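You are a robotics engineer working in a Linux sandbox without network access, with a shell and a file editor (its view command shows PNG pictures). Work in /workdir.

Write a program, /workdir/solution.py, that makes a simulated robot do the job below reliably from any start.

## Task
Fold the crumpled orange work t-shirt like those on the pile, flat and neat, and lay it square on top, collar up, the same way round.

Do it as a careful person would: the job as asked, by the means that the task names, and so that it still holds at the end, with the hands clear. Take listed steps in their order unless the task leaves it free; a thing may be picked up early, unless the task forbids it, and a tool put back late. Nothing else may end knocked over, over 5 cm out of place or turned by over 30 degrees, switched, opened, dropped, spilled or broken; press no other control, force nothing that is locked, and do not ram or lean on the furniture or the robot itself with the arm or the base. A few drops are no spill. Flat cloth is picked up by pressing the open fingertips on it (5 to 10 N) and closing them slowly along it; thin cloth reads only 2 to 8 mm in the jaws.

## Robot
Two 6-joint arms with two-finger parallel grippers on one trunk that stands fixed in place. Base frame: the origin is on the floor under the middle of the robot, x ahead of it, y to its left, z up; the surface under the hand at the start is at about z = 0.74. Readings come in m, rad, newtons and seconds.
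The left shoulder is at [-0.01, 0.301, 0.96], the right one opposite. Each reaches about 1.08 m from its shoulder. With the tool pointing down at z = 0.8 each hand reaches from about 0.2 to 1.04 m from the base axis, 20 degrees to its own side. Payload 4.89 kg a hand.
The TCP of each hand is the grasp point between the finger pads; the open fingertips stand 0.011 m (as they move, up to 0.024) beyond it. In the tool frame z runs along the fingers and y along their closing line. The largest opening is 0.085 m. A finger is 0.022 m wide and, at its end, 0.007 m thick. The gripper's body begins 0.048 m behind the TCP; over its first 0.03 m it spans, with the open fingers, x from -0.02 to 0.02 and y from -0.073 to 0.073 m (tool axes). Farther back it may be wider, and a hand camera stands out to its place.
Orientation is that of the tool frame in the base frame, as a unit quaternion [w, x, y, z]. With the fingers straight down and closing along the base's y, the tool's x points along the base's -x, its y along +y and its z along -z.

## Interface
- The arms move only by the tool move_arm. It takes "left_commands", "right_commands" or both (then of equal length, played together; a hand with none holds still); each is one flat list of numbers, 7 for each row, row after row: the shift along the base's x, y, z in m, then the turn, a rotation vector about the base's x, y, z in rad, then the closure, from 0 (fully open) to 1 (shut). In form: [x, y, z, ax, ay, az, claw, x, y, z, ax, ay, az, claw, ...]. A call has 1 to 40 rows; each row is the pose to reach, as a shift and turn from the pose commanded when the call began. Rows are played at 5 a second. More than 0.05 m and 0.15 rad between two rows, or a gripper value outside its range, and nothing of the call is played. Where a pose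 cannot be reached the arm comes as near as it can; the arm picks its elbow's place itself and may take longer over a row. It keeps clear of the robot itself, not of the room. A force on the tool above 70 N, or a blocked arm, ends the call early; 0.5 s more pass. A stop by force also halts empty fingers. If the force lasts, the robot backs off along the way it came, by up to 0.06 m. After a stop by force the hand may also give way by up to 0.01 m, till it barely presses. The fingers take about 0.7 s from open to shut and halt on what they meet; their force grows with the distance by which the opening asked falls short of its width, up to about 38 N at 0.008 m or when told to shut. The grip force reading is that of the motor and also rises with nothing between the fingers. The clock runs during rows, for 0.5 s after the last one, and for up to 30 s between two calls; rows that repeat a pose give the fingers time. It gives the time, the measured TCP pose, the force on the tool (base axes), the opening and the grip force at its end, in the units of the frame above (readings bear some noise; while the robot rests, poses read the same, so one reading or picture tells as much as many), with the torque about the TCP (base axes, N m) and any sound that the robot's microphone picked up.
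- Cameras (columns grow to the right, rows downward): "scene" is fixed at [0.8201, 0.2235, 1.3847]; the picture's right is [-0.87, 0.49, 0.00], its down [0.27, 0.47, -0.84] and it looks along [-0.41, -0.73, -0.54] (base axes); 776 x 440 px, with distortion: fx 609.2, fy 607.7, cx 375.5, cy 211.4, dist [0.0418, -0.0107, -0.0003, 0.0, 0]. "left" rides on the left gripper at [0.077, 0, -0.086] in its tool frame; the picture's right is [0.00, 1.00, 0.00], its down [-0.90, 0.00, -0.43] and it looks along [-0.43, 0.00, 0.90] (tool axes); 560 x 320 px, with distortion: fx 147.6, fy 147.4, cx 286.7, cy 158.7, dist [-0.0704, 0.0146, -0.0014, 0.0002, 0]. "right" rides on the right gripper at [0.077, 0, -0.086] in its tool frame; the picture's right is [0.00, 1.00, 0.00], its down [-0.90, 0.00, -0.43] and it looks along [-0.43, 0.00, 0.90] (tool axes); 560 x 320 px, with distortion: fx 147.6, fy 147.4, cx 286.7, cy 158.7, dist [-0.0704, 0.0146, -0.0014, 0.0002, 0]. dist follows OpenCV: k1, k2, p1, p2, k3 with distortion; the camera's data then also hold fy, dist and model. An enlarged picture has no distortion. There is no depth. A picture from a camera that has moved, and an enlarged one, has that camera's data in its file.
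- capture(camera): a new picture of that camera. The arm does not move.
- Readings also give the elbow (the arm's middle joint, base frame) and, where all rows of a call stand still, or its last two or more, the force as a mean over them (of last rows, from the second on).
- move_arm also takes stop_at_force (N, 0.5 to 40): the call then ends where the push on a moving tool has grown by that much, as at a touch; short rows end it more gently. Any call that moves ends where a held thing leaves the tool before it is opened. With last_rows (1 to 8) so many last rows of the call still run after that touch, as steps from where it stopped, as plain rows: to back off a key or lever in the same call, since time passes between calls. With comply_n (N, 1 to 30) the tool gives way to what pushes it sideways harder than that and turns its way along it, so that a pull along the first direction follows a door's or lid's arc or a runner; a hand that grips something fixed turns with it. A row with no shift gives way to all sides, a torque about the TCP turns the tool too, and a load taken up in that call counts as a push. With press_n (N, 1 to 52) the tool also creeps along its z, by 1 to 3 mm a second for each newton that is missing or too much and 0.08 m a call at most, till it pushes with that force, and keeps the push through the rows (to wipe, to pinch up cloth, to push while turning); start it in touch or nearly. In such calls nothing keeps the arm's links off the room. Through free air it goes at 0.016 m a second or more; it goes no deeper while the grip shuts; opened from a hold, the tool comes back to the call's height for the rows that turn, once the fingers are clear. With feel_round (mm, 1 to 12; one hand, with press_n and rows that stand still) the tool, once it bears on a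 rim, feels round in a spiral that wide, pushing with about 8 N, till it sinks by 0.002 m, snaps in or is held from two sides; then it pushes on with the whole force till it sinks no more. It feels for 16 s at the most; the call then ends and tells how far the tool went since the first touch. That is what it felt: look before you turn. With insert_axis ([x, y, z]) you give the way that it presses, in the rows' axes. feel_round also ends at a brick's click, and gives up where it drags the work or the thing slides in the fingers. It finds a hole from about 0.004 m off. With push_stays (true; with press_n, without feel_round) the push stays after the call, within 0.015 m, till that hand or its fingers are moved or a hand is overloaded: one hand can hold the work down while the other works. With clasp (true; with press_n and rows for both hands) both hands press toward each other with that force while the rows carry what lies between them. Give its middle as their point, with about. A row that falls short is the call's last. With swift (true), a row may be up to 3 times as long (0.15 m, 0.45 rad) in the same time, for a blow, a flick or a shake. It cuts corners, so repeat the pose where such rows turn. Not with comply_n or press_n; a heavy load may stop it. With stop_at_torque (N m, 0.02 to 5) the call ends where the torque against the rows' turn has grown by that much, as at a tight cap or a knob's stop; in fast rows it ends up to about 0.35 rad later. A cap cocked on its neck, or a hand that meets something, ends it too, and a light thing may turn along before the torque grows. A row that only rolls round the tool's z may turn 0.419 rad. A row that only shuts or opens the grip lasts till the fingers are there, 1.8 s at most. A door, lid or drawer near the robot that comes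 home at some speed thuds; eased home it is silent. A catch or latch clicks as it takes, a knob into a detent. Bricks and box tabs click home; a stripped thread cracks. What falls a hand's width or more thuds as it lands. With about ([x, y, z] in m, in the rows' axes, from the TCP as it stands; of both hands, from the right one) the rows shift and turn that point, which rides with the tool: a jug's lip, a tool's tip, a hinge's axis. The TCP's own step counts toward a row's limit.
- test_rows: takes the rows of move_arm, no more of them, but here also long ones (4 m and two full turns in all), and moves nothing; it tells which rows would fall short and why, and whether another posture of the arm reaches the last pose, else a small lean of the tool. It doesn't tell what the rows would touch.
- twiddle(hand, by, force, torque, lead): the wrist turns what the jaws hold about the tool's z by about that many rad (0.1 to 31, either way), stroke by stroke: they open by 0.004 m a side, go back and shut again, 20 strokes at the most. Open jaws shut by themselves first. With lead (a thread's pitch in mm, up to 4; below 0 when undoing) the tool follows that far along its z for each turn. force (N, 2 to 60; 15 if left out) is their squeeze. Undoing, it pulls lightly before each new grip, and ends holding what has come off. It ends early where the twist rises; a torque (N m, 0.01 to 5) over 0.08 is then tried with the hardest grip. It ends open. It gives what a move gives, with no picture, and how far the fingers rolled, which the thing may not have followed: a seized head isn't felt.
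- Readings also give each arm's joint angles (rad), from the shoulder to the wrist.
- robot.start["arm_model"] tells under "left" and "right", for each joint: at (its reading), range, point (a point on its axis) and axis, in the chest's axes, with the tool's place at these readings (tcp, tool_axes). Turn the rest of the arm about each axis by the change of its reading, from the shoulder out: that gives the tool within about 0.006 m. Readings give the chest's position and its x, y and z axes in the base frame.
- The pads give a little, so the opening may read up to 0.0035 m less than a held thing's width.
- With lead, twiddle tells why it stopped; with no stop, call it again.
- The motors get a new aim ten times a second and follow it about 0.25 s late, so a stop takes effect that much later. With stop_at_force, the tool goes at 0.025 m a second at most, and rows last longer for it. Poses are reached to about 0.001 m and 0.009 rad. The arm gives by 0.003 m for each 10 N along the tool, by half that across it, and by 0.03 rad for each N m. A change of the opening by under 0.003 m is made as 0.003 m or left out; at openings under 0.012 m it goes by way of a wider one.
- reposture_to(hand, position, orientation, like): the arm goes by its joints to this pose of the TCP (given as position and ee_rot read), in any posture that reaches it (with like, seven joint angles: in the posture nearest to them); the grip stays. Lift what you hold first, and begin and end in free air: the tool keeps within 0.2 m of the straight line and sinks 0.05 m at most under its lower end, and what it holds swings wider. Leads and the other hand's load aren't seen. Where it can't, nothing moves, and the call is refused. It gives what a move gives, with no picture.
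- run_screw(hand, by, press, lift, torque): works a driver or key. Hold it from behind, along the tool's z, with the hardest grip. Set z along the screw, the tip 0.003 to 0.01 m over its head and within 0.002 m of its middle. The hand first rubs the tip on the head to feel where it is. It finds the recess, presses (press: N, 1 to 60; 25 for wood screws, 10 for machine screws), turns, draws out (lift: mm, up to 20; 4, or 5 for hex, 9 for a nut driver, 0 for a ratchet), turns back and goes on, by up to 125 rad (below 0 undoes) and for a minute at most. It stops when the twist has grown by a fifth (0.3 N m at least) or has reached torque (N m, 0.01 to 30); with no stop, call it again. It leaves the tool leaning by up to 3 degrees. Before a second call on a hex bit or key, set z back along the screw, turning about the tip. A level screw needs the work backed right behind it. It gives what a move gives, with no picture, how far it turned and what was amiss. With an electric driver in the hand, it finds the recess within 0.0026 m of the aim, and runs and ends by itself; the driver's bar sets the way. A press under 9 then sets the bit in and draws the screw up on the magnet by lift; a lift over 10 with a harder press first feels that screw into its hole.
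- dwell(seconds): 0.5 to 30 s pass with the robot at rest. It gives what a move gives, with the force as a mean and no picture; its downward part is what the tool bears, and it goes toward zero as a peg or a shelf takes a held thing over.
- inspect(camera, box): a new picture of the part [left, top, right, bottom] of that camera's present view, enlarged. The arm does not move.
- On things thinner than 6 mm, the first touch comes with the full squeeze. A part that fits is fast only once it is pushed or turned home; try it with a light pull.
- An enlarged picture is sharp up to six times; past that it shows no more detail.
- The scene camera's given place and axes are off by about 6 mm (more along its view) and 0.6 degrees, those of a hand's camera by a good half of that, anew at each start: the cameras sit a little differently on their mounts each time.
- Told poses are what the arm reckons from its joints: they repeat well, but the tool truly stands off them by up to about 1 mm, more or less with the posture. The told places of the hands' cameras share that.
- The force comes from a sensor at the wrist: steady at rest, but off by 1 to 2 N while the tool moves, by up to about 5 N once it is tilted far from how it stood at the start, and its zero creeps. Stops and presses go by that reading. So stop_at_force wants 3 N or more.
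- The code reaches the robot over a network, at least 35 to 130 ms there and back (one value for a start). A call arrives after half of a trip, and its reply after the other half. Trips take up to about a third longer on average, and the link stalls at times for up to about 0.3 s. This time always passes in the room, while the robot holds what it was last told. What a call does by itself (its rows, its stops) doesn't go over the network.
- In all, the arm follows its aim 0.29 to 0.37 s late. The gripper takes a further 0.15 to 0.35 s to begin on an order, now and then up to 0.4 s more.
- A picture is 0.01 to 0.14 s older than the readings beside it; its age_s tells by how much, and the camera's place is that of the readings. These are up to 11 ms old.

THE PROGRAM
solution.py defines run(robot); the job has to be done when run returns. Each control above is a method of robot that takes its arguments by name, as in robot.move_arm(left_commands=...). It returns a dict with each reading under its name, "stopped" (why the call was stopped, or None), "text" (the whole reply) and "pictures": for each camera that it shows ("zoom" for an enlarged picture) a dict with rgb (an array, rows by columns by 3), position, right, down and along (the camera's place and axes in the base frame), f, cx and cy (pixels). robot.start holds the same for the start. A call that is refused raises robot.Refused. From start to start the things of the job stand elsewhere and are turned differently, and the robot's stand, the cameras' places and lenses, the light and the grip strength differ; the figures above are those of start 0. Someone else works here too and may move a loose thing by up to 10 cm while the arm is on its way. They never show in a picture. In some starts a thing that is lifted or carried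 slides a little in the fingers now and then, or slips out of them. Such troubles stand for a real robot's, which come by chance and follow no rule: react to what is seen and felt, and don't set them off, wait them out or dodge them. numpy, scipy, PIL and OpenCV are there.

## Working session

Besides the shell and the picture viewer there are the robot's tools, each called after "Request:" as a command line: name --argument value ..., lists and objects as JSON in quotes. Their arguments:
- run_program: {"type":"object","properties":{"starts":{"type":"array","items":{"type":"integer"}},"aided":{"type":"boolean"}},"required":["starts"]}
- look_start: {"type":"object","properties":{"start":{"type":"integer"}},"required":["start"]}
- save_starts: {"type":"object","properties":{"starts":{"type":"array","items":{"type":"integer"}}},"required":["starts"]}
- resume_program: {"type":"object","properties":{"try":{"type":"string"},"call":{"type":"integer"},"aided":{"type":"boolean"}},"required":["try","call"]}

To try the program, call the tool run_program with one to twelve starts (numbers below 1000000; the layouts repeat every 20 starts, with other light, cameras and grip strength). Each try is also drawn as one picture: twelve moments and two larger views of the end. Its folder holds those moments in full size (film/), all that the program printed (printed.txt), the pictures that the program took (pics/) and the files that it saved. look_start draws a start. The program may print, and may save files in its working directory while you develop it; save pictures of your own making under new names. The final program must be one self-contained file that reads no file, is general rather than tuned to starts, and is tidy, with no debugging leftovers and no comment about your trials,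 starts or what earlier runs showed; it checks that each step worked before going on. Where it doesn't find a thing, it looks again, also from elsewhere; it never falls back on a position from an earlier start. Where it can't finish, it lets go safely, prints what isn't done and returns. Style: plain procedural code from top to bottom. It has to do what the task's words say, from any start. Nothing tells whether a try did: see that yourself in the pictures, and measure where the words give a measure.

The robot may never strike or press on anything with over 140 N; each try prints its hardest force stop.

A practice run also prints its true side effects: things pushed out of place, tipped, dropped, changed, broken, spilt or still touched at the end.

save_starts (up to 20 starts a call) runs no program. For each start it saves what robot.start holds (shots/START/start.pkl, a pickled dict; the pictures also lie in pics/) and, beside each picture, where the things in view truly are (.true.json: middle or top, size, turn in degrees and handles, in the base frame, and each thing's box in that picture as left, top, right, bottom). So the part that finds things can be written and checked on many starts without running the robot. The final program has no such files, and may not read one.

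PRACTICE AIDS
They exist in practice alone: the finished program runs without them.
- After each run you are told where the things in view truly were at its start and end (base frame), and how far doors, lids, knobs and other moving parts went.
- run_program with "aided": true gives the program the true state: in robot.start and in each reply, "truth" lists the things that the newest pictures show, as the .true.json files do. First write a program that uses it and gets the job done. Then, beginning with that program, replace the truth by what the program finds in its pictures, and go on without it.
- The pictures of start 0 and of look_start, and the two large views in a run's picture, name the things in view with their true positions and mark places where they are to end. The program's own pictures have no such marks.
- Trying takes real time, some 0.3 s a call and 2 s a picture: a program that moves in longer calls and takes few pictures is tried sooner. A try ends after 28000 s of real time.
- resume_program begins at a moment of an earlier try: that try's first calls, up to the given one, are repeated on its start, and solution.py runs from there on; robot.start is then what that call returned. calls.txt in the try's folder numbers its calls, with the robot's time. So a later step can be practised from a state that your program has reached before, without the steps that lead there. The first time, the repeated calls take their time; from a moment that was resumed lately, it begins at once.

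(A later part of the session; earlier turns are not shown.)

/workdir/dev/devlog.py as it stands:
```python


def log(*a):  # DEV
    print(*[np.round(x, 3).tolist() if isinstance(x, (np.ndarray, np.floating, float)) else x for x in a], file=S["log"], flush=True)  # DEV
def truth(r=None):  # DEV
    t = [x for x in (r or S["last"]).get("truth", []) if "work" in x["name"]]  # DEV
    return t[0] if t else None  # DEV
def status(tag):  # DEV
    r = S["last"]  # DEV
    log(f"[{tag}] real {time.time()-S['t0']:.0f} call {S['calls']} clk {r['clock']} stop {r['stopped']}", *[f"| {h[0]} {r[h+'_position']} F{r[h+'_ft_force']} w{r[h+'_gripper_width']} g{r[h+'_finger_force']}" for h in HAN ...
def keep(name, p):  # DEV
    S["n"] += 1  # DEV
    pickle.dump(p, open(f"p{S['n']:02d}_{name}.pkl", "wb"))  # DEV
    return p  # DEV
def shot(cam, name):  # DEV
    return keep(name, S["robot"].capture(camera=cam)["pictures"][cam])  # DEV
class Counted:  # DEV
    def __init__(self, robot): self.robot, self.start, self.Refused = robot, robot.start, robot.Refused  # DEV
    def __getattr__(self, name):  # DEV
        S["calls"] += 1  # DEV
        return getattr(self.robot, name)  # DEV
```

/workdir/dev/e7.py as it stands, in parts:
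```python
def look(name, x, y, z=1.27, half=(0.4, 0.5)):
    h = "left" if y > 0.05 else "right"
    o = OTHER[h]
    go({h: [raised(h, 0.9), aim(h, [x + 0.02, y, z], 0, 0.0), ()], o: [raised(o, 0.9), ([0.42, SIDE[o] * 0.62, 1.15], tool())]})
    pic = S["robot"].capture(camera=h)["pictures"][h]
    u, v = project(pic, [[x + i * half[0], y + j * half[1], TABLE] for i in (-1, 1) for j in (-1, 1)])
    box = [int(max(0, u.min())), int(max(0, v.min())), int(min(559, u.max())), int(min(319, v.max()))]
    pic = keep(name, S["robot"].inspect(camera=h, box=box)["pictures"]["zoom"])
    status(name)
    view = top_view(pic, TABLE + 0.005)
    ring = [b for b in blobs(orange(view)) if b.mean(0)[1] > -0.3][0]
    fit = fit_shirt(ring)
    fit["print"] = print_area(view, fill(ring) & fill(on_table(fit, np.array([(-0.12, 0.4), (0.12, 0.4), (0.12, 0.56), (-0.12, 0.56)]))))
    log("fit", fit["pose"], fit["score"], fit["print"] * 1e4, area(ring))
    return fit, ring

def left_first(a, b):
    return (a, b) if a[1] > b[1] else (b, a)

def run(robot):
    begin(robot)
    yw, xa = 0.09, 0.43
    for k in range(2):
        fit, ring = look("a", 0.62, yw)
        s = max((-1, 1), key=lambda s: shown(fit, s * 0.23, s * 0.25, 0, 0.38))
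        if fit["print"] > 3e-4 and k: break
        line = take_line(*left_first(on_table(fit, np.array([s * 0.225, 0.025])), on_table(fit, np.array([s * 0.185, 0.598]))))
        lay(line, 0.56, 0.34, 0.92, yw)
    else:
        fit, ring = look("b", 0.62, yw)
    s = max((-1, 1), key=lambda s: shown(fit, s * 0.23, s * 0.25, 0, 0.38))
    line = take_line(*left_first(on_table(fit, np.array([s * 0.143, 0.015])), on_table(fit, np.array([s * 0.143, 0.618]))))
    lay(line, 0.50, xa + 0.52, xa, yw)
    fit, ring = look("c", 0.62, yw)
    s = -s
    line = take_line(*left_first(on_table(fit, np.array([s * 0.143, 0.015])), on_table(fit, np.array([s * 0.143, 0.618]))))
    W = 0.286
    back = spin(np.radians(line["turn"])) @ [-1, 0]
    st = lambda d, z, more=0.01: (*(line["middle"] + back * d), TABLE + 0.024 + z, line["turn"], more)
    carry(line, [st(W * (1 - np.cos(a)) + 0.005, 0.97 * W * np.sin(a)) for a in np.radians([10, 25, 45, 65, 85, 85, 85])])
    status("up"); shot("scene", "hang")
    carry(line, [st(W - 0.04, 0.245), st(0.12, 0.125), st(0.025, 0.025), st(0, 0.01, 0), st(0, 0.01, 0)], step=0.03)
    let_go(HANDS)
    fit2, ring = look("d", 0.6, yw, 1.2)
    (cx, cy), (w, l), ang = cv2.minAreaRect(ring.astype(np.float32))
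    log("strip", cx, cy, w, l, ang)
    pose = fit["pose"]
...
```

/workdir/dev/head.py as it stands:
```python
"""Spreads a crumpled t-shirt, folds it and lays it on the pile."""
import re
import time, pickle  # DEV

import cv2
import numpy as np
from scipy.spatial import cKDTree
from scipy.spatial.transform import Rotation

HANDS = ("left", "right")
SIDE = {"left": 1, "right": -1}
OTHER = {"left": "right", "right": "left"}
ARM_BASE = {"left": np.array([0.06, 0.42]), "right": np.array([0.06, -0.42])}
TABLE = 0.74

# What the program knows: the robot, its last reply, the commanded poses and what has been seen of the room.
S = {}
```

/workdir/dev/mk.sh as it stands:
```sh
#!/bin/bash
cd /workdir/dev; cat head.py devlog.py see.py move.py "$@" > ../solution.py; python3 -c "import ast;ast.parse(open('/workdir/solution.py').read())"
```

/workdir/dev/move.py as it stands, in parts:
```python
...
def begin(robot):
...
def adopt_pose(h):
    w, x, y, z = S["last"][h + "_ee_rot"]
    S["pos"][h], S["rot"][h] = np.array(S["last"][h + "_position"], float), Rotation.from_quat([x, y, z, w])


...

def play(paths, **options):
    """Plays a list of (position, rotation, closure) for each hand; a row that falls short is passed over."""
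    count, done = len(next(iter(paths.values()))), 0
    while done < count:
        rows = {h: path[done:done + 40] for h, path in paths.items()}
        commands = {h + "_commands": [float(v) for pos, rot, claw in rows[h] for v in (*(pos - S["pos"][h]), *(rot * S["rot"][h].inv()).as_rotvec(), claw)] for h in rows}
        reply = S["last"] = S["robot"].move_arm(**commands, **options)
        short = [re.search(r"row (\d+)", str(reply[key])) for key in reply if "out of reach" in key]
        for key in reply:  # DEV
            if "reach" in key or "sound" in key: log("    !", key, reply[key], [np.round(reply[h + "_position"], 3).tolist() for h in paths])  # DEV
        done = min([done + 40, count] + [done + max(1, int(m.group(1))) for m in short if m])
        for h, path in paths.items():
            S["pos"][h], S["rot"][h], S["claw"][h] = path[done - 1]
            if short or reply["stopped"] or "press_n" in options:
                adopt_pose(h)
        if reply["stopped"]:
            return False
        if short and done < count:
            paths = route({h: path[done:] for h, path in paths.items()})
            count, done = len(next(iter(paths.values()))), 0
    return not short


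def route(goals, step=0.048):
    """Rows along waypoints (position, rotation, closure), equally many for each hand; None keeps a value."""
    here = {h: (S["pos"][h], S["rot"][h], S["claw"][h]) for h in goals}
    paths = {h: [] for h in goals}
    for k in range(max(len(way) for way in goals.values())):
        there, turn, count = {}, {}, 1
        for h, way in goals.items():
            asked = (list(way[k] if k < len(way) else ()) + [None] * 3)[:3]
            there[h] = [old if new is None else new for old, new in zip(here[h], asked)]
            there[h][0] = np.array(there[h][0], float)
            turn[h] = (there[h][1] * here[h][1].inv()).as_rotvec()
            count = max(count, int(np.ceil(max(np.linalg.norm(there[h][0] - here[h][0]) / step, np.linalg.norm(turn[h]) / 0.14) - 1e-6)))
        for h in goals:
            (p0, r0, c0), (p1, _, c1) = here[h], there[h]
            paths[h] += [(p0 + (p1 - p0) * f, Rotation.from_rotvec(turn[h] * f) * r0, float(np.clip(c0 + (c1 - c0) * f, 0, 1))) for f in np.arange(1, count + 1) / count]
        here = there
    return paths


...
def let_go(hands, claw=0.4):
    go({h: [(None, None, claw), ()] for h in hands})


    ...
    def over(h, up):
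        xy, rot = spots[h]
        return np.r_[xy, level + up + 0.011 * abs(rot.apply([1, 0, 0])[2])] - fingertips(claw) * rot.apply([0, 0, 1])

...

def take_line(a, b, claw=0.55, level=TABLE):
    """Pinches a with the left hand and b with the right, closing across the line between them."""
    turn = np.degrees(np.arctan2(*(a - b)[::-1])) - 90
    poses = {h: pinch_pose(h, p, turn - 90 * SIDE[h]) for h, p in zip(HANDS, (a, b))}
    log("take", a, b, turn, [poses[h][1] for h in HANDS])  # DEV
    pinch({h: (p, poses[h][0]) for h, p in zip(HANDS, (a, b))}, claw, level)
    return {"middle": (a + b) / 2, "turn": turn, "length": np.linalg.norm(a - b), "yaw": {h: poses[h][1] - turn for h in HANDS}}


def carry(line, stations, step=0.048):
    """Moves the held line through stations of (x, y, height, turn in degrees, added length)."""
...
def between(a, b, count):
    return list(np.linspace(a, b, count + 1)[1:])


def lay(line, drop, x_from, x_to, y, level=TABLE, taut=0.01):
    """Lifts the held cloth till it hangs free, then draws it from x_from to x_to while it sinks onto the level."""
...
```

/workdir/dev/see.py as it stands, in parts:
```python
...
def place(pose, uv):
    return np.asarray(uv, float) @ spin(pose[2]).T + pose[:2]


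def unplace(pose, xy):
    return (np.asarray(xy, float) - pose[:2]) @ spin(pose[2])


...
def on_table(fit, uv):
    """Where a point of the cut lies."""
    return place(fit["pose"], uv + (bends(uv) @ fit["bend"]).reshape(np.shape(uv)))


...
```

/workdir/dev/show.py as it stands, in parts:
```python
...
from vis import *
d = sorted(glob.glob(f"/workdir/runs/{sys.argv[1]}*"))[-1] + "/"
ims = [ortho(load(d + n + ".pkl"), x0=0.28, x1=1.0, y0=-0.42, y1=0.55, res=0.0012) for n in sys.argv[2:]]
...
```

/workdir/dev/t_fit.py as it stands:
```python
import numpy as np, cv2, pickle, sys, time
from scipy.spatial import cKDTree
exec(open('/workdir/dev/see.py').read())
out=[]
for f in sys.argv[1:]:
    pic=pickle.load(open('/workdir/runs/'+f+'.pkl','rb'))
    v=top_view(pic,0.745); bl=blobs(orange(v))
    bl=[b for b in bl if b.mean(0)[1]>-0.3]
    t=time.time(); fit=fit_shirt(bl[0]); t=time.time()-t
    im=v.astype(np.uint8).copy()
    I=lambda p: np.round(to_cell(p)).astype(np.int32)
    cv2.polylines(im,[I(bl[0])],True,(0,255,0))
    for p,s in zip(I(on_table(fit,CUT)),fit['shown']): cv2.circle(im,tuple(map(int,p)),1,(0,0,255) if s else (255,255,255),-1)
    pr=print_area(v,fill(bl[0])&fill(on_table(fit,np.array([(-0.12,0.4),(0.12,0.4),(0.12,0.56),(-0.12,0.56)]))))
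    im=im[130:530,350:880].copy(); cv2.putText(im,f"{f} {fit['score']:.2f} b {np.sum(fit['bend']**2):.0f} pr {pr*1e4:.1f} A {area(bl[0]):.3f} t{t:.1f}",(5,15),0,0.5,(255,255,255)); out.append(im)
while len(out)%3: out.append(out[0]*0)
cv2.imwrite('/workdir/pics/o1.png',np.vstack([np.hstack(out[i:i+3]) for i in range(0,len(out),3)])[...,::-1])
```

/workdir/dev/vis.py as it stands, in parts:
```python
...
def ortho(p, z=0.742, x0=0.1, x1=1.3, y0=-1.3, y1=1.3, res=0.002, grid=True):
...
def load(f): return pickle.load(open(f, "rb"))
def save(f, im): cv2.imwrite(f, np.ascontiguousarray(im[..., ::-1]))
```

View /workdir/pics/o1.png

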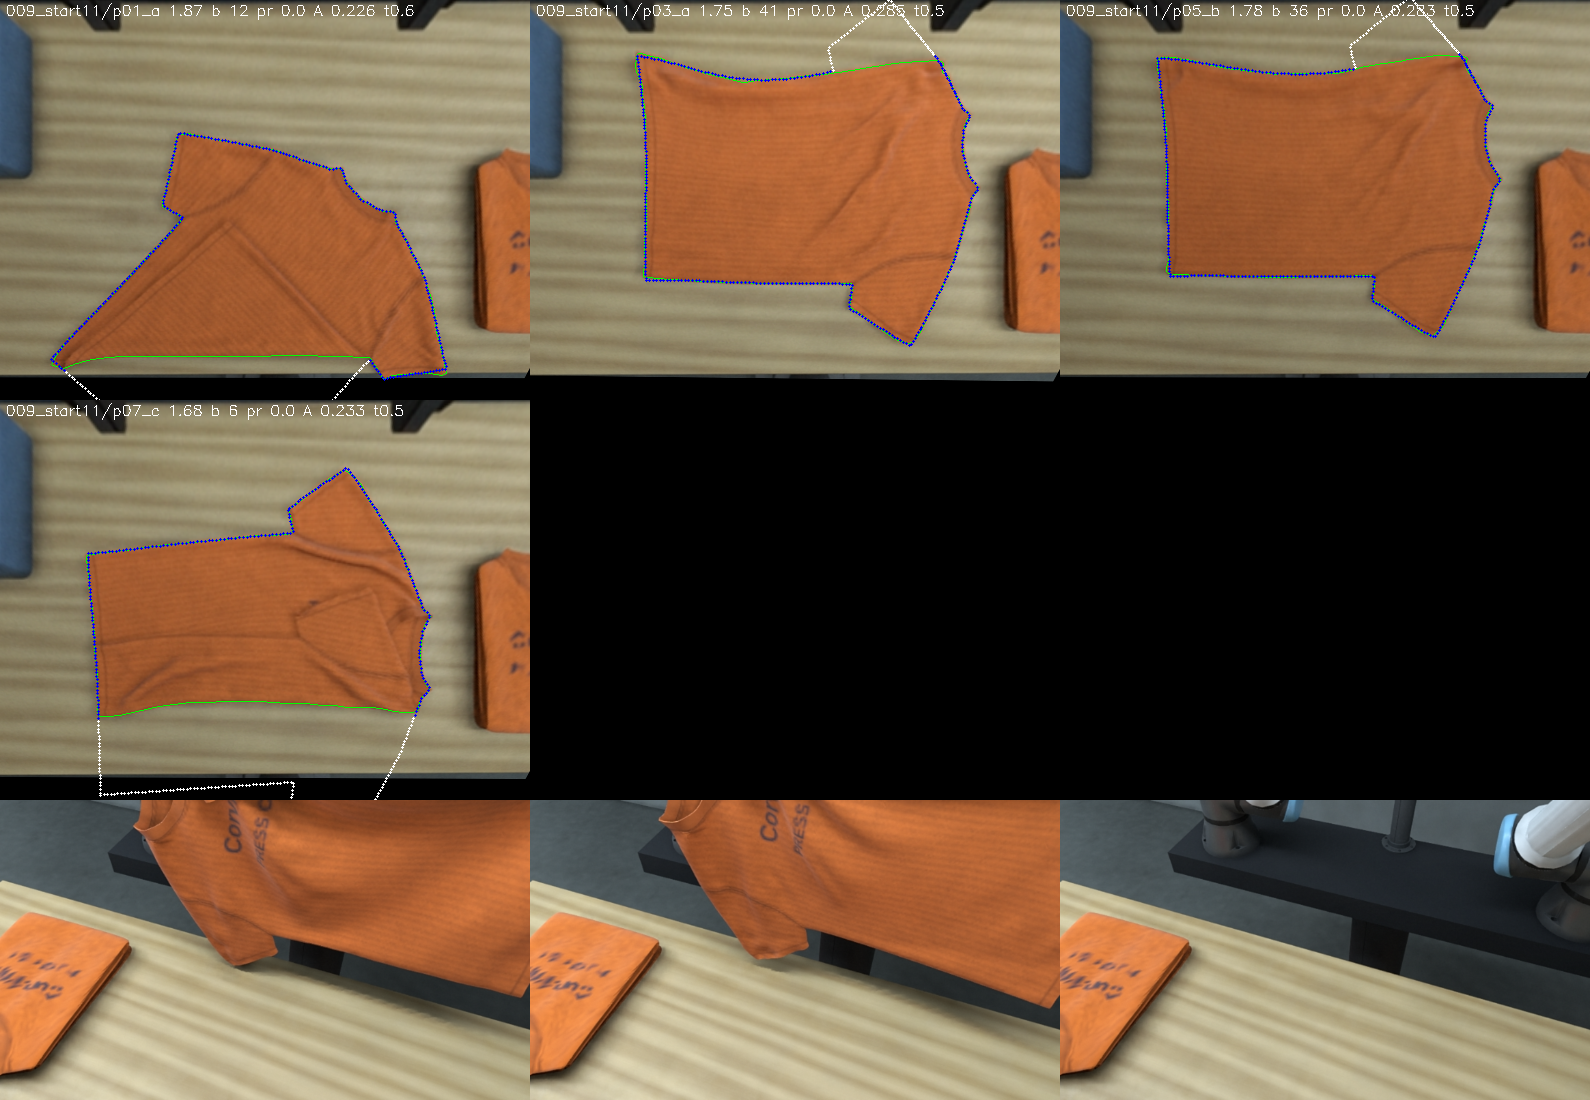

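```bash
cd /workdir/dev; python3 - <<'E'
s=open('move.py').read()
a=s.index('def play('); b=s.index('def route(')
s=s[:a]+'''def play(paths, **options):
    """Plays a list of (position, rotation, closure) for each hand; a row that falls short is passed over."""
    count, done = len(next(iter(paths.values()))), 0
    while done < count:
        lead = route({h: [path[done]] for h, path in paths.items()})
        rows = {h: (lead[h] + path[done + 1:])[:40] for h, path in paths.items()}
        commands = {h + "_commands": [float(v) for pos, rot, claw in rows[h] for v in (*(pos - S["pos"][h]), *(rot * S["rot"][h].inv()).as_rotvec(), claw)] for h in rows}
        reply = S["last"] = S["robot"].move_arm(**commands, **options)
        short = [int(row) for key in reply if "out of reach" in key for row in re.findall(r"row (\\d+)", str(reply[key]))]
        for key in reply:  # DEV
            if "reach" in key or "sound" in key: log("    !", key[:12], str(reply[key])[:120], [np.round(reply[h + "_position"], 3).tolist() for h in paths])  # DEV
        for h in paths:
            played = min([len(rows[h])] + short)
            S["pos"][h], S["rot"][h], S["claw"][h] = rows[h][played - 1]
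            if short or reply["stopped"] or "press_n" in options:
                adopt_pose(h)
        if reply["stopped"]:
            log("    ! stopped", reply["stopped"])  # DEV
            return False
        done += max(1, played + 1 - len(lead[h]))
    return not short


'''+s[b:]
open('move.py','w').write(s)
s=open('devlog.py').read()
s=s.replace('''        S["calls"] += 1  # DEV
''','''        S["calls"] += 1  # DEV
        if S["calls"] > 900 or time.time() - S["t0"] > LIMIT: raise SystemError("watchdog")  # DEV
''')
open('devlog.py','w').write(s)
s=open('e7.py').read()
a=s.index('    for k in range(2):'); b=s.index('    line = take_line(*left_first(on_table(fit, np.array([s * 0.143, 0.015]))')
s=s[:a]+'''    near = lambda fit: min((-1, 1), key=lambda s: place(fit["pose"], [s, 0])[0])
    fit, ring = look("a", 0.62, yw)
    s = near(fit)
    line = take_line(*left_first(on_table(fit, np.array([s * 0.225, 0.02])), on_table(fit, np.array([s * 0.185, 0.598]))))
    lay(line, 0.56, 0.34, 0.92, yw, taut=0.025)
    fit, ring = look("b", 0.62, yw)
    s = near(fit)
'''+s[b:]
s=s.replace("lay(line, 0.50, xa + 0.52, xa, yw)","lay(line, 0.50, xa + 0.52, xa, yw, taut=0.028)").replace("more=0.01:","more=0.025:")
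s=s.replace("    s = -s\n","    s = -near(fit)\n")
s="\nLIMIT = 1000\n"+s
open('e7.py','w').write(s)
E
./mk.sh e7.py; sed -n '/^def run/,$p' e7.py; sed -n 36,41p ../runs/009_start11/calls.txt
```

```text
def run(robot):
    begin(robot)
    yw, xa = 0.09, 0.43
    near = lambda fit: min((-1, 1), key=lambda s: place(fit["pose"], [s, 0])[0])
    fit, ring = look("a", 0.62, yw)
    s = near(fit)
    line = take_line(*left_first(on_table(fit, np.array([s * 0.225, 0.02])), on_table(fit, np.array([s * 0.185, 0.598]))))
    lay(line, 0.56, 0.34, 0.92, yw, taut=0.025)
    fit, ring = look("b", 0.62, yw)
    s = near(fit)
    line = take_line(*left_first(on_table(fit, np.array([s * 0.143, 0.015])), on_table(fit, np.array([s * 0.143, 0.618]))))
    lay(line, 0.50, xa + 0.52, xa, yw, taut=0.028)
    fit, ring = look("c", 0.62, yw)
    s = -near(fit)
    line = take_line(*left_first(on_table(fit, np.array([s * 0.143, 0.015])), on_table(fit, np.array([s * 0.143, 0.618]))))
    W = 0.286
    back = spin(np.radians(line["turn"])) @ [-1, 0]
    st = lambda d, z, more=0.025: (*(line["middle"] + back * d), TABLE + 0.024 + z, line["turn"], more)
    carry(line, [st(W * (1 - np.cos(a)) + 0.005, 0.97 * W * np.sin(a)) for a in np.radians([10, 25, 45, 65, 85, 85, 85])])
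    status("up"); shot("scene", "hang")
    carry(line, [st(W - 0.04, 0.245), st(0.12, 0.125), st(0.025, 0.025), st(0, 0.01, 0), st(0, 0.01, 0)], step=0.03)
    let_go(HANDS)
    fit2, ring = look("d", 0.6, yw, 1.2)
    (cx, cy), (w, l), ang = cv2.minAreaRect(ring.astype(np.float32))
    log("strip", cx, cy, w, l, ang)
    pose = fit["pose"]
    q = unplace(pose, ring)
    v = q[:, 1].max() - 0.372
    band = q[np.abs(q[:, 1] - v) < 0.01]
    a, b = place(pose, [band[:, 0].min() + 0.015, v]), place(pose, [band[:, 0].max() - 0.015, v])
    line = take_line(a, b)
    lay(line, 0.372, 0.43 + 0.38, 0.43, 0.05, taut=0.004)
    look("e", 0.6, 0.05, 1.15, (0.3, 0.3))
36 91.2 s move_arm
37 95.7 s move_arm
38 95.8 s capture
39 96.0 s inspect
40 101.0 s move_arm
41 102.1 s move_arm
```

Request:
resume_program --try "runs/009_start11" --call 37 --aided true

```text
start 11: the program ran to its end; ended at 215 s after 44 calls; force stops 0; side effects: none; picture: runs/010_start11/film.png
truly, at the start (base frame, m): orange work t-shirt middle [0.579, -0.058, 0.781], its own corners (two of the hem, then the upper outer ends) [[0.441, -0.021, 0.742], [0.578, -0.039, 0.741], [0.497, -0.139, 0.743], [0.506, 0.018, 0.741]], the middle of its top edge [0.719, -0.06, 0.749], 13% lying open; folded orange t-shirt middle [0.57, -0.474, 0.769], turned -89.0 degrees; folded orange t-shirt middle [0.576, -0.482, 0.749], turned -91.0 degrees
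truly, at the end (base frame, m): orange work t-shirt middle [0.589, 0.062, 0.753], its own corners (two of the hem, then the upper outer ends) [[0.68, 0.254, 0.756], [0.661, -0.081, 0.741], [0.675, -0.072, 0.75], [0.674, 0.144, 0.743]], the middle of its top edge [0.787, 0.07, 0.742], 39% lying open
```

```bash
cd /workdir/dev; cut -c1-220 ../runs/010_start11/log.txt; python3 t_fit.py $(cd ../runs; ls 010_start11/p*_[a-e].pkl | sed 's/.pkl//')
```

```text
[a] real 2 call 4 clk 98.1 stop None | l [0.6406, 0.0904, 1.2698] F[0.0, -0.2, -0.1] w0.0851 g0.1 | r [0.4197, -0.6201, 1.1501] F[-0.3, -0.3, 0.2] w0.0507 g0.1
fit [0.691, 0.377, 3.179] 1.751 0.0 0.285
take [0.496, 0.35] [0.532, -0.234] 3.513 [np.float64(-86.487197995657), np.float64(93.512802004343)]
[pre] real 7 call 6 clk 103.9 stop None | l [0.4961, 0.3498, 0.7685] F[0.1, -0.3, 0.7] w0.0381 g0.0 | r [0.5316, -0.2339, 0.7685] F[-0.5, -0.1, 0.7] w0.0381 g0.1
[pinched] real 48 call 7 clk 112.0 stop None | l [0.4973, 0.3497, 0.7663] F[1.4, 1.0, 7.1] w0.0022 g30.1 | r [0.5317, -0.2341, 0.7661] F[-1.2, -0.3, 8.2] w0.0041 g8.1
[hanging] real 78 call 8 clk 117.0 stop None | l [0.3382, 0.3944, 1.3323] F[0.3, -0.8, -0.3] w0.0022 g30.2 | r [0.3395, -0.215, 1.332] F[-0.2, 0.1, -0.6] w0.0041 g7.8
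[down] real 117 call 10 clk 122.3 stop None | l [0.9183, 0.3826, 0.7718] F[-0.5, 0.4, 1.6] w0.0022 g30.1 | r [0.9195, -0.2028, 0.7712] F[-0.8, 0.1, 1.2] w0.0041 g8.5
[b] real 133 call 14 clk 128.9 stop None | l [0.6382, 0.09, 1.2676] F[-0.5, 0.1, 0.7] w0.0847 g0.1 | r [0.4194, -0.6202, 1.1473] F[-0.6, -0.7, 0.0] w0.0514 g0.0
fit [0.678, 0.387, 3.188] 2.015 10.48 0.311
take [0.536, 0.368] [0.562, -0.244] 2.413 [np.float64(-87.58738718943516), np.float64(92.41261281056484)]
[pre] real 140 call 16 clk 134.7 stop None | l [0.535, 0.368, 0.7662] F[0.4, 0.1, 1.0] w0.0385 g0.1 | r [0.5618, -0.244, 0.7654] F[-0.5, 0.5, 0.8] w0.0389 g0.1
[pinched] real 182 call 17 clk 143.4 stop None | l [0.5358, 0.3677, 0.7668] F[-0.7, -0.3, 8.1] w0.0044 g8.9 | r [0.5623, -0.2437, 0.7663] F[-0.8, -0.6, 7.5] w0.003 g25.9
[hanging] real 204 call 18 clk 148.8 stop None | l [0.949, 0.4103, 1.2718] F[0.9, -1.9, -1.6] w0.0037 g7.3 | r [0.9498, -0.2295, 1.2726] F[-1.5, 0.6, -0.9] w0.0022 g25.1
[down] real 222 call 20 clk 153.5 stop None | l [0.4291, 0.3959, 0.7715] F[0.6, 0.3, 1.2] w0.0037 g6.8 | r [0.4293, -0.2164, 0.7717] F[0.6, -1.0, 1.2] w0.0022 g24.7
[c] real 233 call 24 clk 159.3 stop None | l [0.6398, 0.0896, 1.2665] F[-0.1, 0.0, -0.2] w0.0829 g0.0 | r [0.4189, -0.6207, 1.1472] F[-0.4, 0.1, -0.6] w0.0507 g0.0
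fit [0.561, 0.411, 3.166] 1.77 16.24 0.277
take [0.705, 0.404] [0.733, -0.214] 2.614 [np.float64(-87.38556263040884), np.float64(92.61443736959116)]
[pre] real 237 call 26 clk 165.3 stop None | l [0.7037, 0.4045, 0.7657] F[-0.6, 0.0, 0.9] w0.0389 g0.1 | r [0.7325, -0.214, 0.7659] F[-1.3, -0.6, 0.6] w0.0381 g0.0
[pinched] real 249 call 27 clk 168.8 stop None | l [0.7044, 0.4043, 0.7667] F[0.5, -0.3, 6.6] w0.003 g25.8 | r [0.7327, -0.2139, 0.7661] F[-0.9, 0.1, 7.1] w0.0041 g30.7
[up] real 265 call 28 clk 172.5 stop None | l [0.4382, 0.4047, 1.0364] F[0.4, -2.3, -0.5] w0.003 g25.7 | r [0.4677, -0.2391, 1.0371] F[-0.3, 2.0, -0.9] w0.0041 g30.5
[d] real 313 call 34 clk 182.4 stop None | l [0.6192, 0.0901, 1.197] F[0.2, -0.3, 0.2] w0.0847 g0.1 | r [0.4193, -0.6202, 1.1473] F[-0.7, 0.8, -0.5] w0.0511 g0.1
fit [0.647, 0.408, 3.101] 1.11 7.44 0.198
strip 0.571 0.077 0.313 0.691 1.591
take [0.705, 0.107] [0.437, 0.1] -88.616 [np.float64(-178.61648968643414), np.float64(1.3835103135658642)]
[pre] real 330 call 36 clk 191.4 stop None | l [0.7054, 0.1069, 0.7673] F[-0.6, 0.4, 6.9] w0.0381 g0.3 | r [0.4371, 0.0999, 0.766] F[-0.3, -0.6, 3.2] w0.0385 g0.0
[pinched] real 434 call 37 clk 199.9 stop None | l [0.7049, 0.1065, 0.7685] F[-0.1, -1.5, 7.9] w0.0022 g32.7 | r [0.437, 0.0998, 0.7671] F[0.2, -0.2, 6.9] w0.003 g15.1
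[hanging] real 483 call 38 clk 204.5 stop None | l [0.8098, 0.1866, 1.1443] F[0.3, -0.2, -0.4] w0.0022 g32.4 | r [0.8099, -0.086, 1.1439] F[-0.6, -0.1, 0.0] w0.0022 g12.7
[down] real 512 call 40 clk 208.8 stop None | l [0.4301, 0.1842, 0.7724] F[1.8, 0.2, 3.6] w0.0022 g32.8 | r [0.4297, -0.0845, 0.7713] F[0.0, 0.1, 0.5] w0.0022 g12.4
[e] real 530 call 44 clk 214.6 stop None | l [0.4197, 0.6206, 1.1473] F[0.1, -0.8, -0.1] w0.0514 g0.1 | r [0.6194, 0.0499, 1.1466] F[-0.2, 0.0, 0.1] w0.0851 g0.1
fit [0.126, -0.048, 4.845] 0.884 21.0 0.134
```

View /workdir/pics/o1.png

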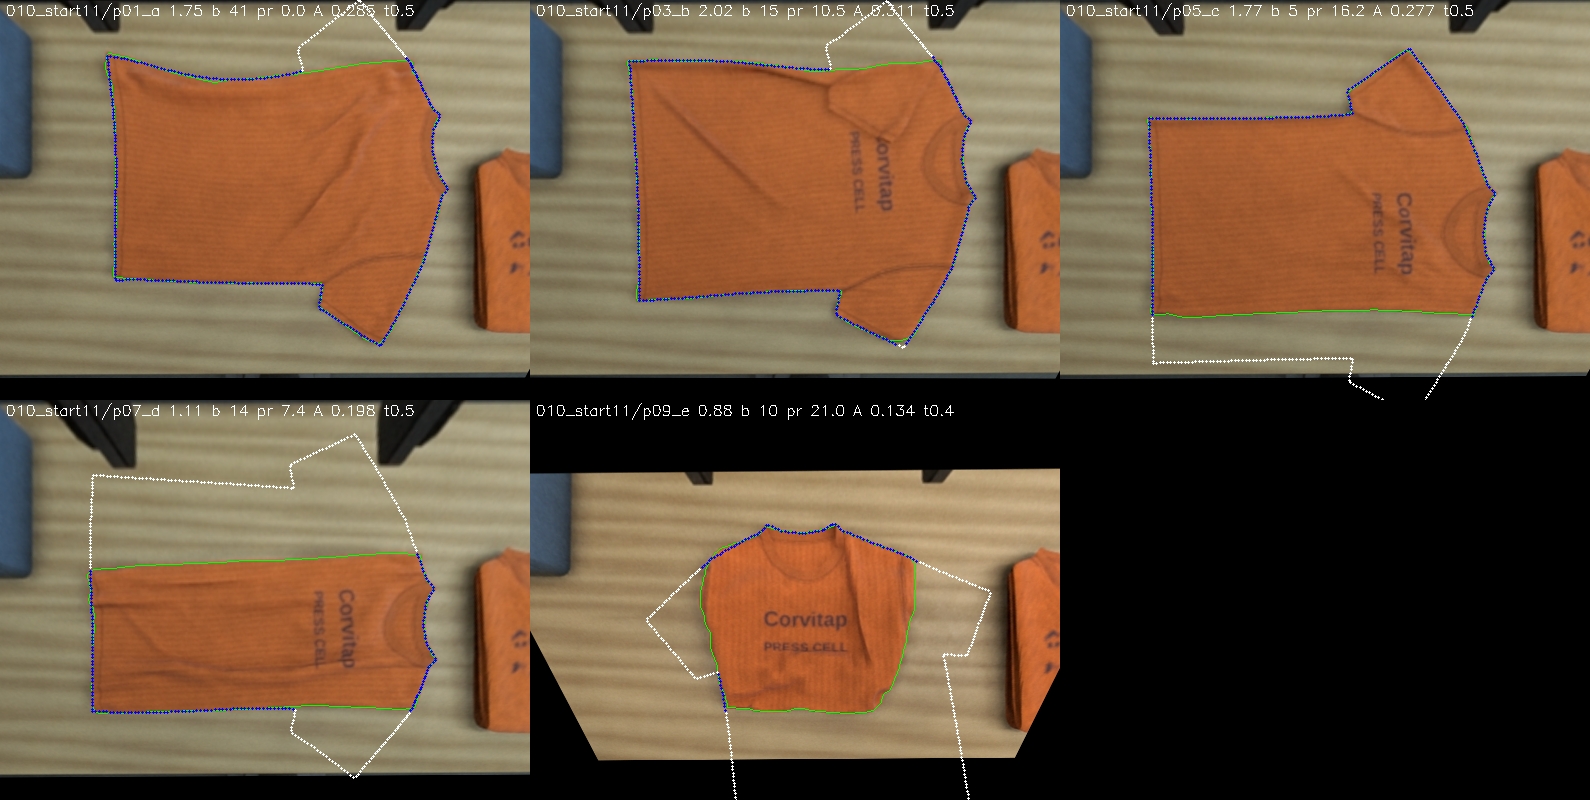

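```bash
cd /workdir/dev; ls ../runs/010_start11/film; python3 - <<'E'
import sys; sys.path.insert(0,'/workdir/dev')
from vis import *
h=[load(f'/workdir/runs/010_start11/p0{i}_hang.pkl')['rgb'] for i in (6,8)]
o=[ortho(load(f'/workdir/runs/010_start11/{n}.pkl'),x0=0.36,x1=0.86,y0=-0.33,y1=0.47,res=0.8/776) for n in ('p07_d','p09_e')]
o=[x[:,:776] for x in o]
save('/workdir/pics/o1.png',np.vstack([np.hstack(h),np.hstack(o)]))
E
```

```text
00_0s.png
01_15s.png
02_41s.png
03_55s.png
04_73s.png
05_96s.png
06_112s.png
07_134s.png
08_149s.png
09_169s.png
10_200s.png
11_215s.png
```

View /workdir/pics/o1.png

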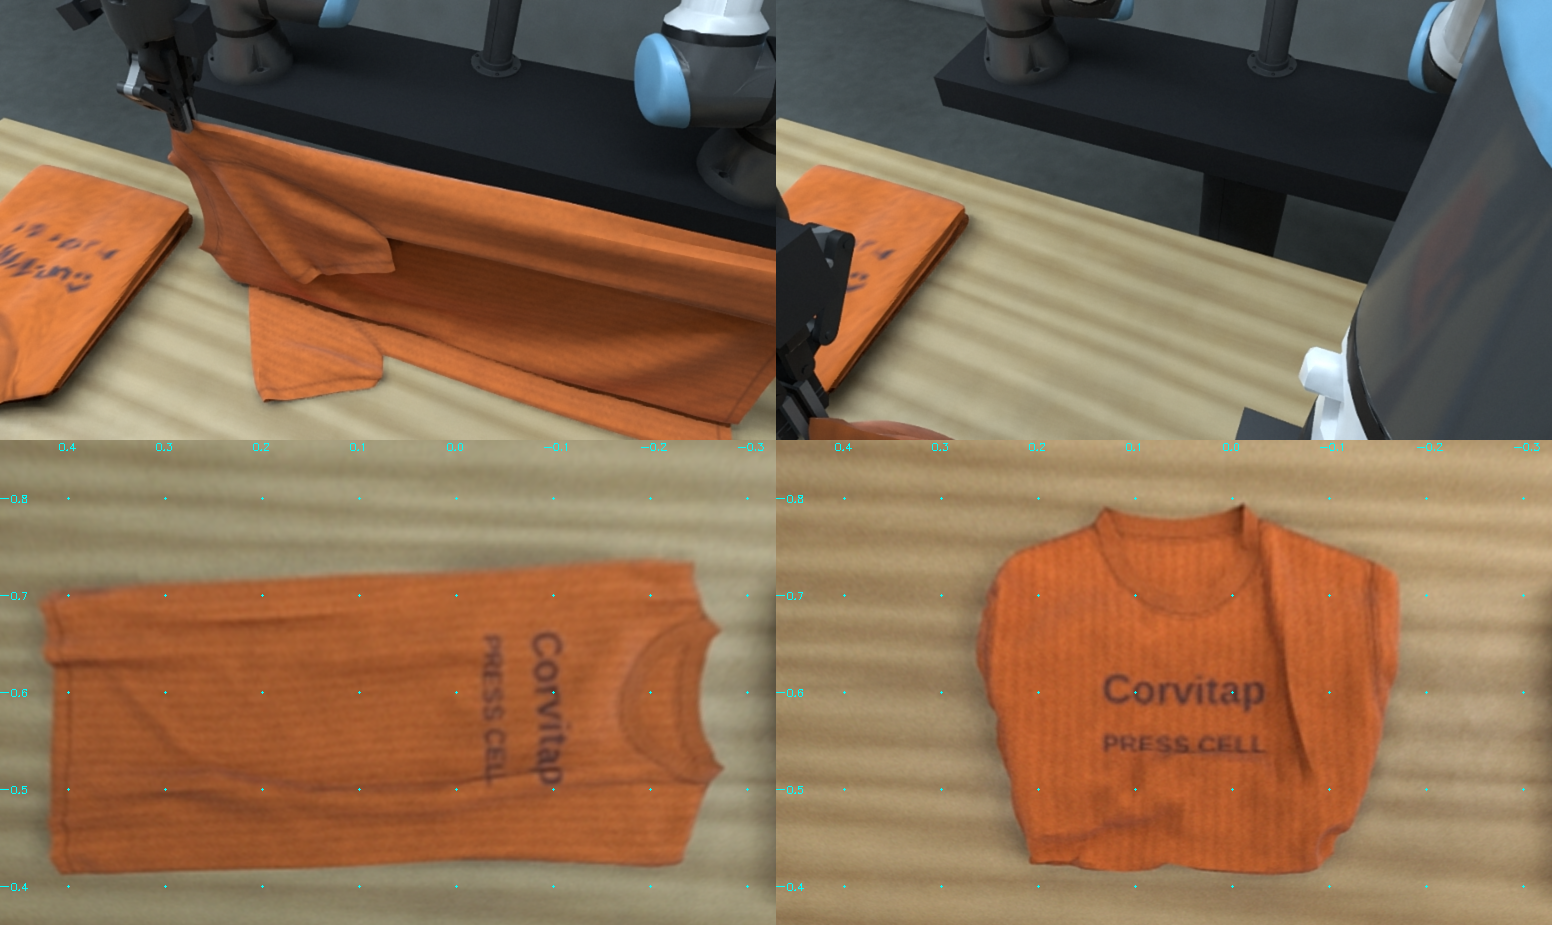

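View /workdir/runs/010_start11/film.png

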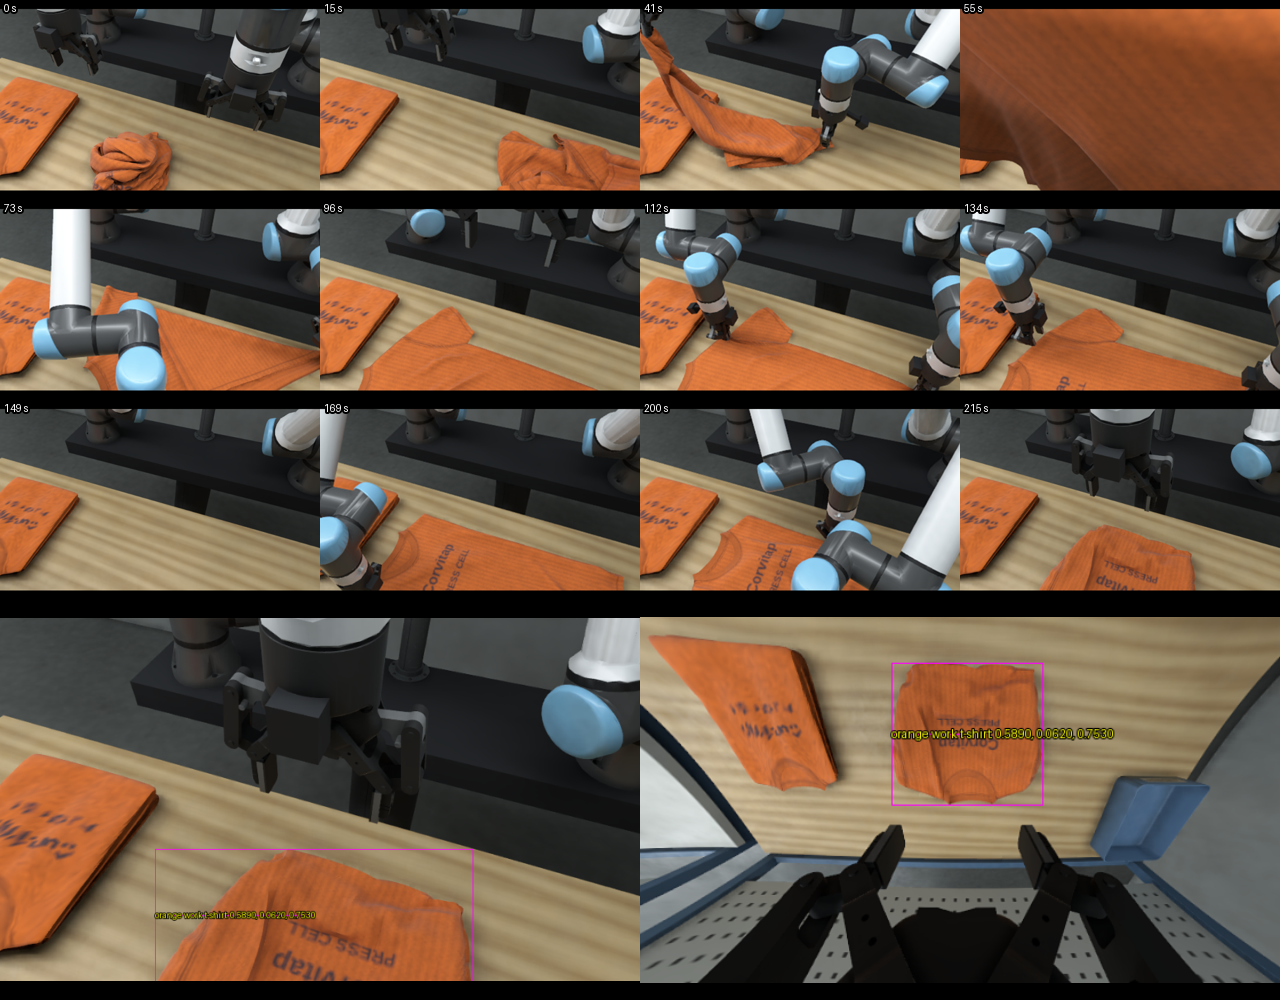

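```bash
cd /workdir/dev; python3 - <<'E'
s=open('move.py').read()
s=s.replace('''def take_line(a, b, claw=0.55, level=TABLE):
    """Pinches a with the left hand and b with the right, closing across the line between them."""''','''def take_line(a, b, claw=0.55, level=TABLE, across=True):
    """Pinches a with the left hand and b with the right, closing across the line between them or along it."""''').replace("turn - 90 * SIDE[h])","turn - 90 * SIDE[h] * across)")
open('move.py','w').write(s)
s=open('e7.py').read()
s=s[:s.index('def run(')]+'''
def corners(ring, pose, back):
    q = unplace(pose, ring)
    top = q[:, 1].max()
    band = q[np.abs(q[:, 1] - (top - 0.075)) < 0.012]
    out = []
    for u in (band[:, 0].min() + 0.013, band[:, 0].max() - 0.013):
        out.append(place(pose, [u, q[np.abs(q[:, 0] - u) < 0.004, 1].max() - back]))
    return out

def run(robot):
    begin(robot)
    fit, ring = look("d", 0.6, 0.09, 1.2)
    a, b = corners(ring, np.array([0.56, 0.41, 3.18]), 0.015)
    line = take_line(a, b, across=False)
    y, xh, L = 0.05, 0.74, 0.63
    low = np.array([*line["middle"], TABLE + 0.12, line["turn"], 0])
    z0 = TABLE + 0.024
    mid = np.array([line["middle"][0], line["middle"][1] + 0.25, z0 + 0.45, line["turn"], 0.008])
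    first = np.array([xh + 0.02, y, z0 + L + 0.01, 0, 0.008])
    carry(line, [low, mid] + between(mid, first + [0, 0, 0.02, 0, 0], 4) + [first] * 3)
    status("hanging"); shot("scene", "hang"); shot("left", "hangl")
    turn = np.array([xh - 0.32, y, z0 + L - 0.306, 0, 0.008])
    carry(line, between(first, turn, 4))
    status("half"); shot("scene", "hang"); shot("left", "hangl")
    last = np.array([xh + 0.02, y, z0 + 0.018, 0, 0])
    carry(line, between(turn, last + [-0.02, 0, 0.02, 0, 0], 4) + [last] * 2, step=0.035)
    let_go(HANDS)
    fit, ring = look("e", 0.6, 0.05, 1.15, (0.3, 0.3))
    a, b = corners(ring, np.array([0.4, 0.05, -np.pi / 2]), 0.03)
    line = take_line(a, b, across=False)
    lay(line, 0.31, 0.384, 0.384 + 0.31, -0.45, level=0.779, taut=0.004)
    look("f", 0.57, -0.45, 1.15, (0.3, 0.3))
'''
s=s.replace("b.mean(0)[1] > -0.3]","b.mean(0)[1] > -0.3 or y < -0.3]")
open('e8.py','w').write(s)
E
./mk.sh e8.py; sed -n 66,72p ../runs/010_start11/calls.txt
```

```text
66 172.6 s capture
67 176.6 s move_arm
68 178.5 s move_arm
69 182.4 s move_arm
70 182.5 s capture
71 182.6 s inspect
72 189.4 s move_arm
```

Request:
resume_program --try "runs/010_start11" --call 69 --aided true

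```text
start 11: the program ran to its end; ended at 251 s after 28 calls; force stops 0; side effects: none; picture: runs/011_start11/film.png
truly, at the start (base frame, m): orange work t-shirt middle [0.579, -0.058, 0.781], its own corners (two of the hem, then the upper outer ends) [[0.441, -0.021, 0.742], [0.578, -0.039, 0.741], [0.497, -0.139, 0.743], [0.506, 0.018, 0.741]], the middle of its top edge [0.719, -0.06, 0.749], 13% lying open; folded orange t-shirt middle [0.57, -0.474, 0.769], turned -89.0 degrees; folded orange t-shirt middle [0.576, -0.482, 0.749], turned -91.0 degrees
truly, at the end (base frame, m): orange work t-shirt middle [0.555, -0.429, 0.78], its own corners (two of the hem, then the upper outer ends) [[0.737, -0.264, 0.75], [0.717, -0.611, 0.78], [0.505, -0.629, 0.757], [0.546, -0.234, 0.746]], the middle of its top edge [0.648, -0.433, 0.781], 35% lying open; folded orange t-shirt middle [0.57, -0.474, 0.769], turned -89.0 degrees; folded orange t-shirt middle [0.576, -0.482, 0.749], turned -91.0 degrees
```

```bash
cd /workdir/dev; cut -c1-220 ../runs/011_start11/log.txt; cat > sheet.py <<'E'
"""contact sheet of a run's pickles: top views for enlarged pictures, raw otherwise"""
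import sys, glob, os
from vis import *
d = sorted(glob.glob(f"/workdir/runs/{sys.argv[1]}*"))[-1]
files = sorted(glob.glob(d + "/p[0-9]*_*.pkl"))
if len(sys.argv) > 2: files = [f for f in files if int(os.path.basename(f)[1:3]) in eval(sys.argv[2])]
W, H = 530, 400
ims = []
for f in files:
    p = load(f)
    if "dist" in p: im = cv2.copyMakeBorder(cv2.resize(p["rgb"], (W, 301), interpolation=cv2.INTER_CUBIC), 50, 49, 0, 0, 0)
    else:
        c = p["position"] + p["along"] * (0.745 - p["position"][2]) / p["along"][2]
        res = float(np.clip(1.15 * (p["position"][2] - 0.745) / p["f"], 0.0012, 0.0024))
        im = ortho(p, x0=c[0] - res * 200, x1=c[0] + res * 201, y0=c[1] - res * 265, y1=c[1] + res * 266, res=res)[:H, :W].copy()
    cv2.putText(im, os.path.basename(f)[:-4], (40, H - 8), 0, 0.6, (255, 255, 255)); ims.append(im)
while len(ims) % 3: ims.append(ims[0] * 0)
save("/workdir/pics/o1.png", np.vstack([np.hstack(ims[i:i + 3]) for i in range(0, len(ims), 3)]))
E
python3 sheet.py 011
```

```text
[d] real 3 call 4 clk 184.8 stop None | l [0.6201, 0.0899, 1.1998] F[0.0, 0.1, -0.3] w0.0847 g0.1 | r [0.4206, -0.6207, 1.1491] F[-0.3, 0.0, -0.7] w0.0511 g0.0
fit [0.645, 0.408, 3.104] 1.113 7.08 0.198
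take [0.724, -0.225] [0.435, -0.217] -91.598 [np.float64(-91.59752669345127), np.float64(-91.59752669345127)]
[pre] real 10 call 6 clk 190.7 stop None | l [0.7245, -0.2215, 0.7697] F[0.2, -0.3, 0.7] w0.0389 g0.0 | r [0.4358, -0.2178, 0.7681] F[0.0, -0.2, 0.6] w0.0385 g0.0
[pinched] real 42 call 7 clk 198.8 stop None | l [0.7239, -0.223, 0.7681] F[-2.4, 0.1, 7.2] w0.0048 g9.5 | r [0.4366, -0.2175, 0.7672] F[0.7, 0.6, 7.1] w0.0044 g8.7
[hanging] real 68 call 8 clk 205.6 stop None | l [0.7601, 0.1985, 1.4009] F[0.6, -0.8, -1.2] w0.0041 g6.8 | r [0.7594, -0.0984, 1.4011] F[-0.5, 0.2, -0.9] w0.0041 g6.7
[half] real 82 call 11 clk 209.0 stop None | l [0.4199, 0.1987, 1.0842] F[0.2, -1.5, 0.5] w0.0041 g7.0 | r [0.4197, -0.0984, 1.0848] F[-0.2, 1.0, -0.4] w0.0041 g7.5
[e] real 114 call 18 clk 219.6 stop None | l [0.4203, 0.6201, 1.1466] F[0.2, -0.3, 0.3] w0.0507 g0.1 | r [0.6185, 0.05, 1.1477] F[-0.6, 0.1, -0.2] w0.0851 g0.1
fit [0.124, 0.054, 4.714] 0.93 21.8 0.134
take [0.704, 0.225] [0.712, -0.155] 1.206 [np.float64(1.2060487792199694), np.float64(1.2060487792199694)]
[pre] real 135 call 20 clk 226.1 stop None | l [0.7048, 0.2243, 0.7693] F[0.7, -2.4, 9.3] w0.04 g1.8 | r [0.7111, -0.155, 0.7666] F[-0.3, -0.7, 1.9] w0.0389 g0.5
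[pinched] real 218 call 21 clk 234.4 stop None | l [0.7049, 0.2248, 0.7731] F[0.2, -1.6, 7.4] w0.0081 g3.6 | r [0.7115, -0.1545, 0.7673] F[-1.8, 0.4, 8.2] w0.0022 g31.0
[hanging] real 243 call 22 clk 240.2 stop None | l [0.3832, -0.2571, 1.1214] F[0.3, -0.3, -0.2] w0.0037 g28.7 | r [0.3835, -0.6423, 1.1196] F[-0.8, -0.4, -0.4] w0.0022 g30.7
[down] real 259 call 24 clk 243.4 stop None | l [0.6929, -0.2593, 0.811] F[-0.6, -0.6, 0.3] w0.0037 g29.0 | r [0.6932, -0.6401, 0.8093] F[-1.9, -0.2, 0.8] w0.0022 g31.8
[f] real 277 call 28 clk 250.6 stop None | l [0.4189, 0.6207, 1.147] F[0.5, -0.5, 0.2] w0.0507 g0.0 | r [0.5897, -0.4502, 1.1462] F[-0.5, -0.5, 0.4] w0.0851 g0.1
fit [1.012, -0.586, 1.121] 0.897 17.28 0.148
```

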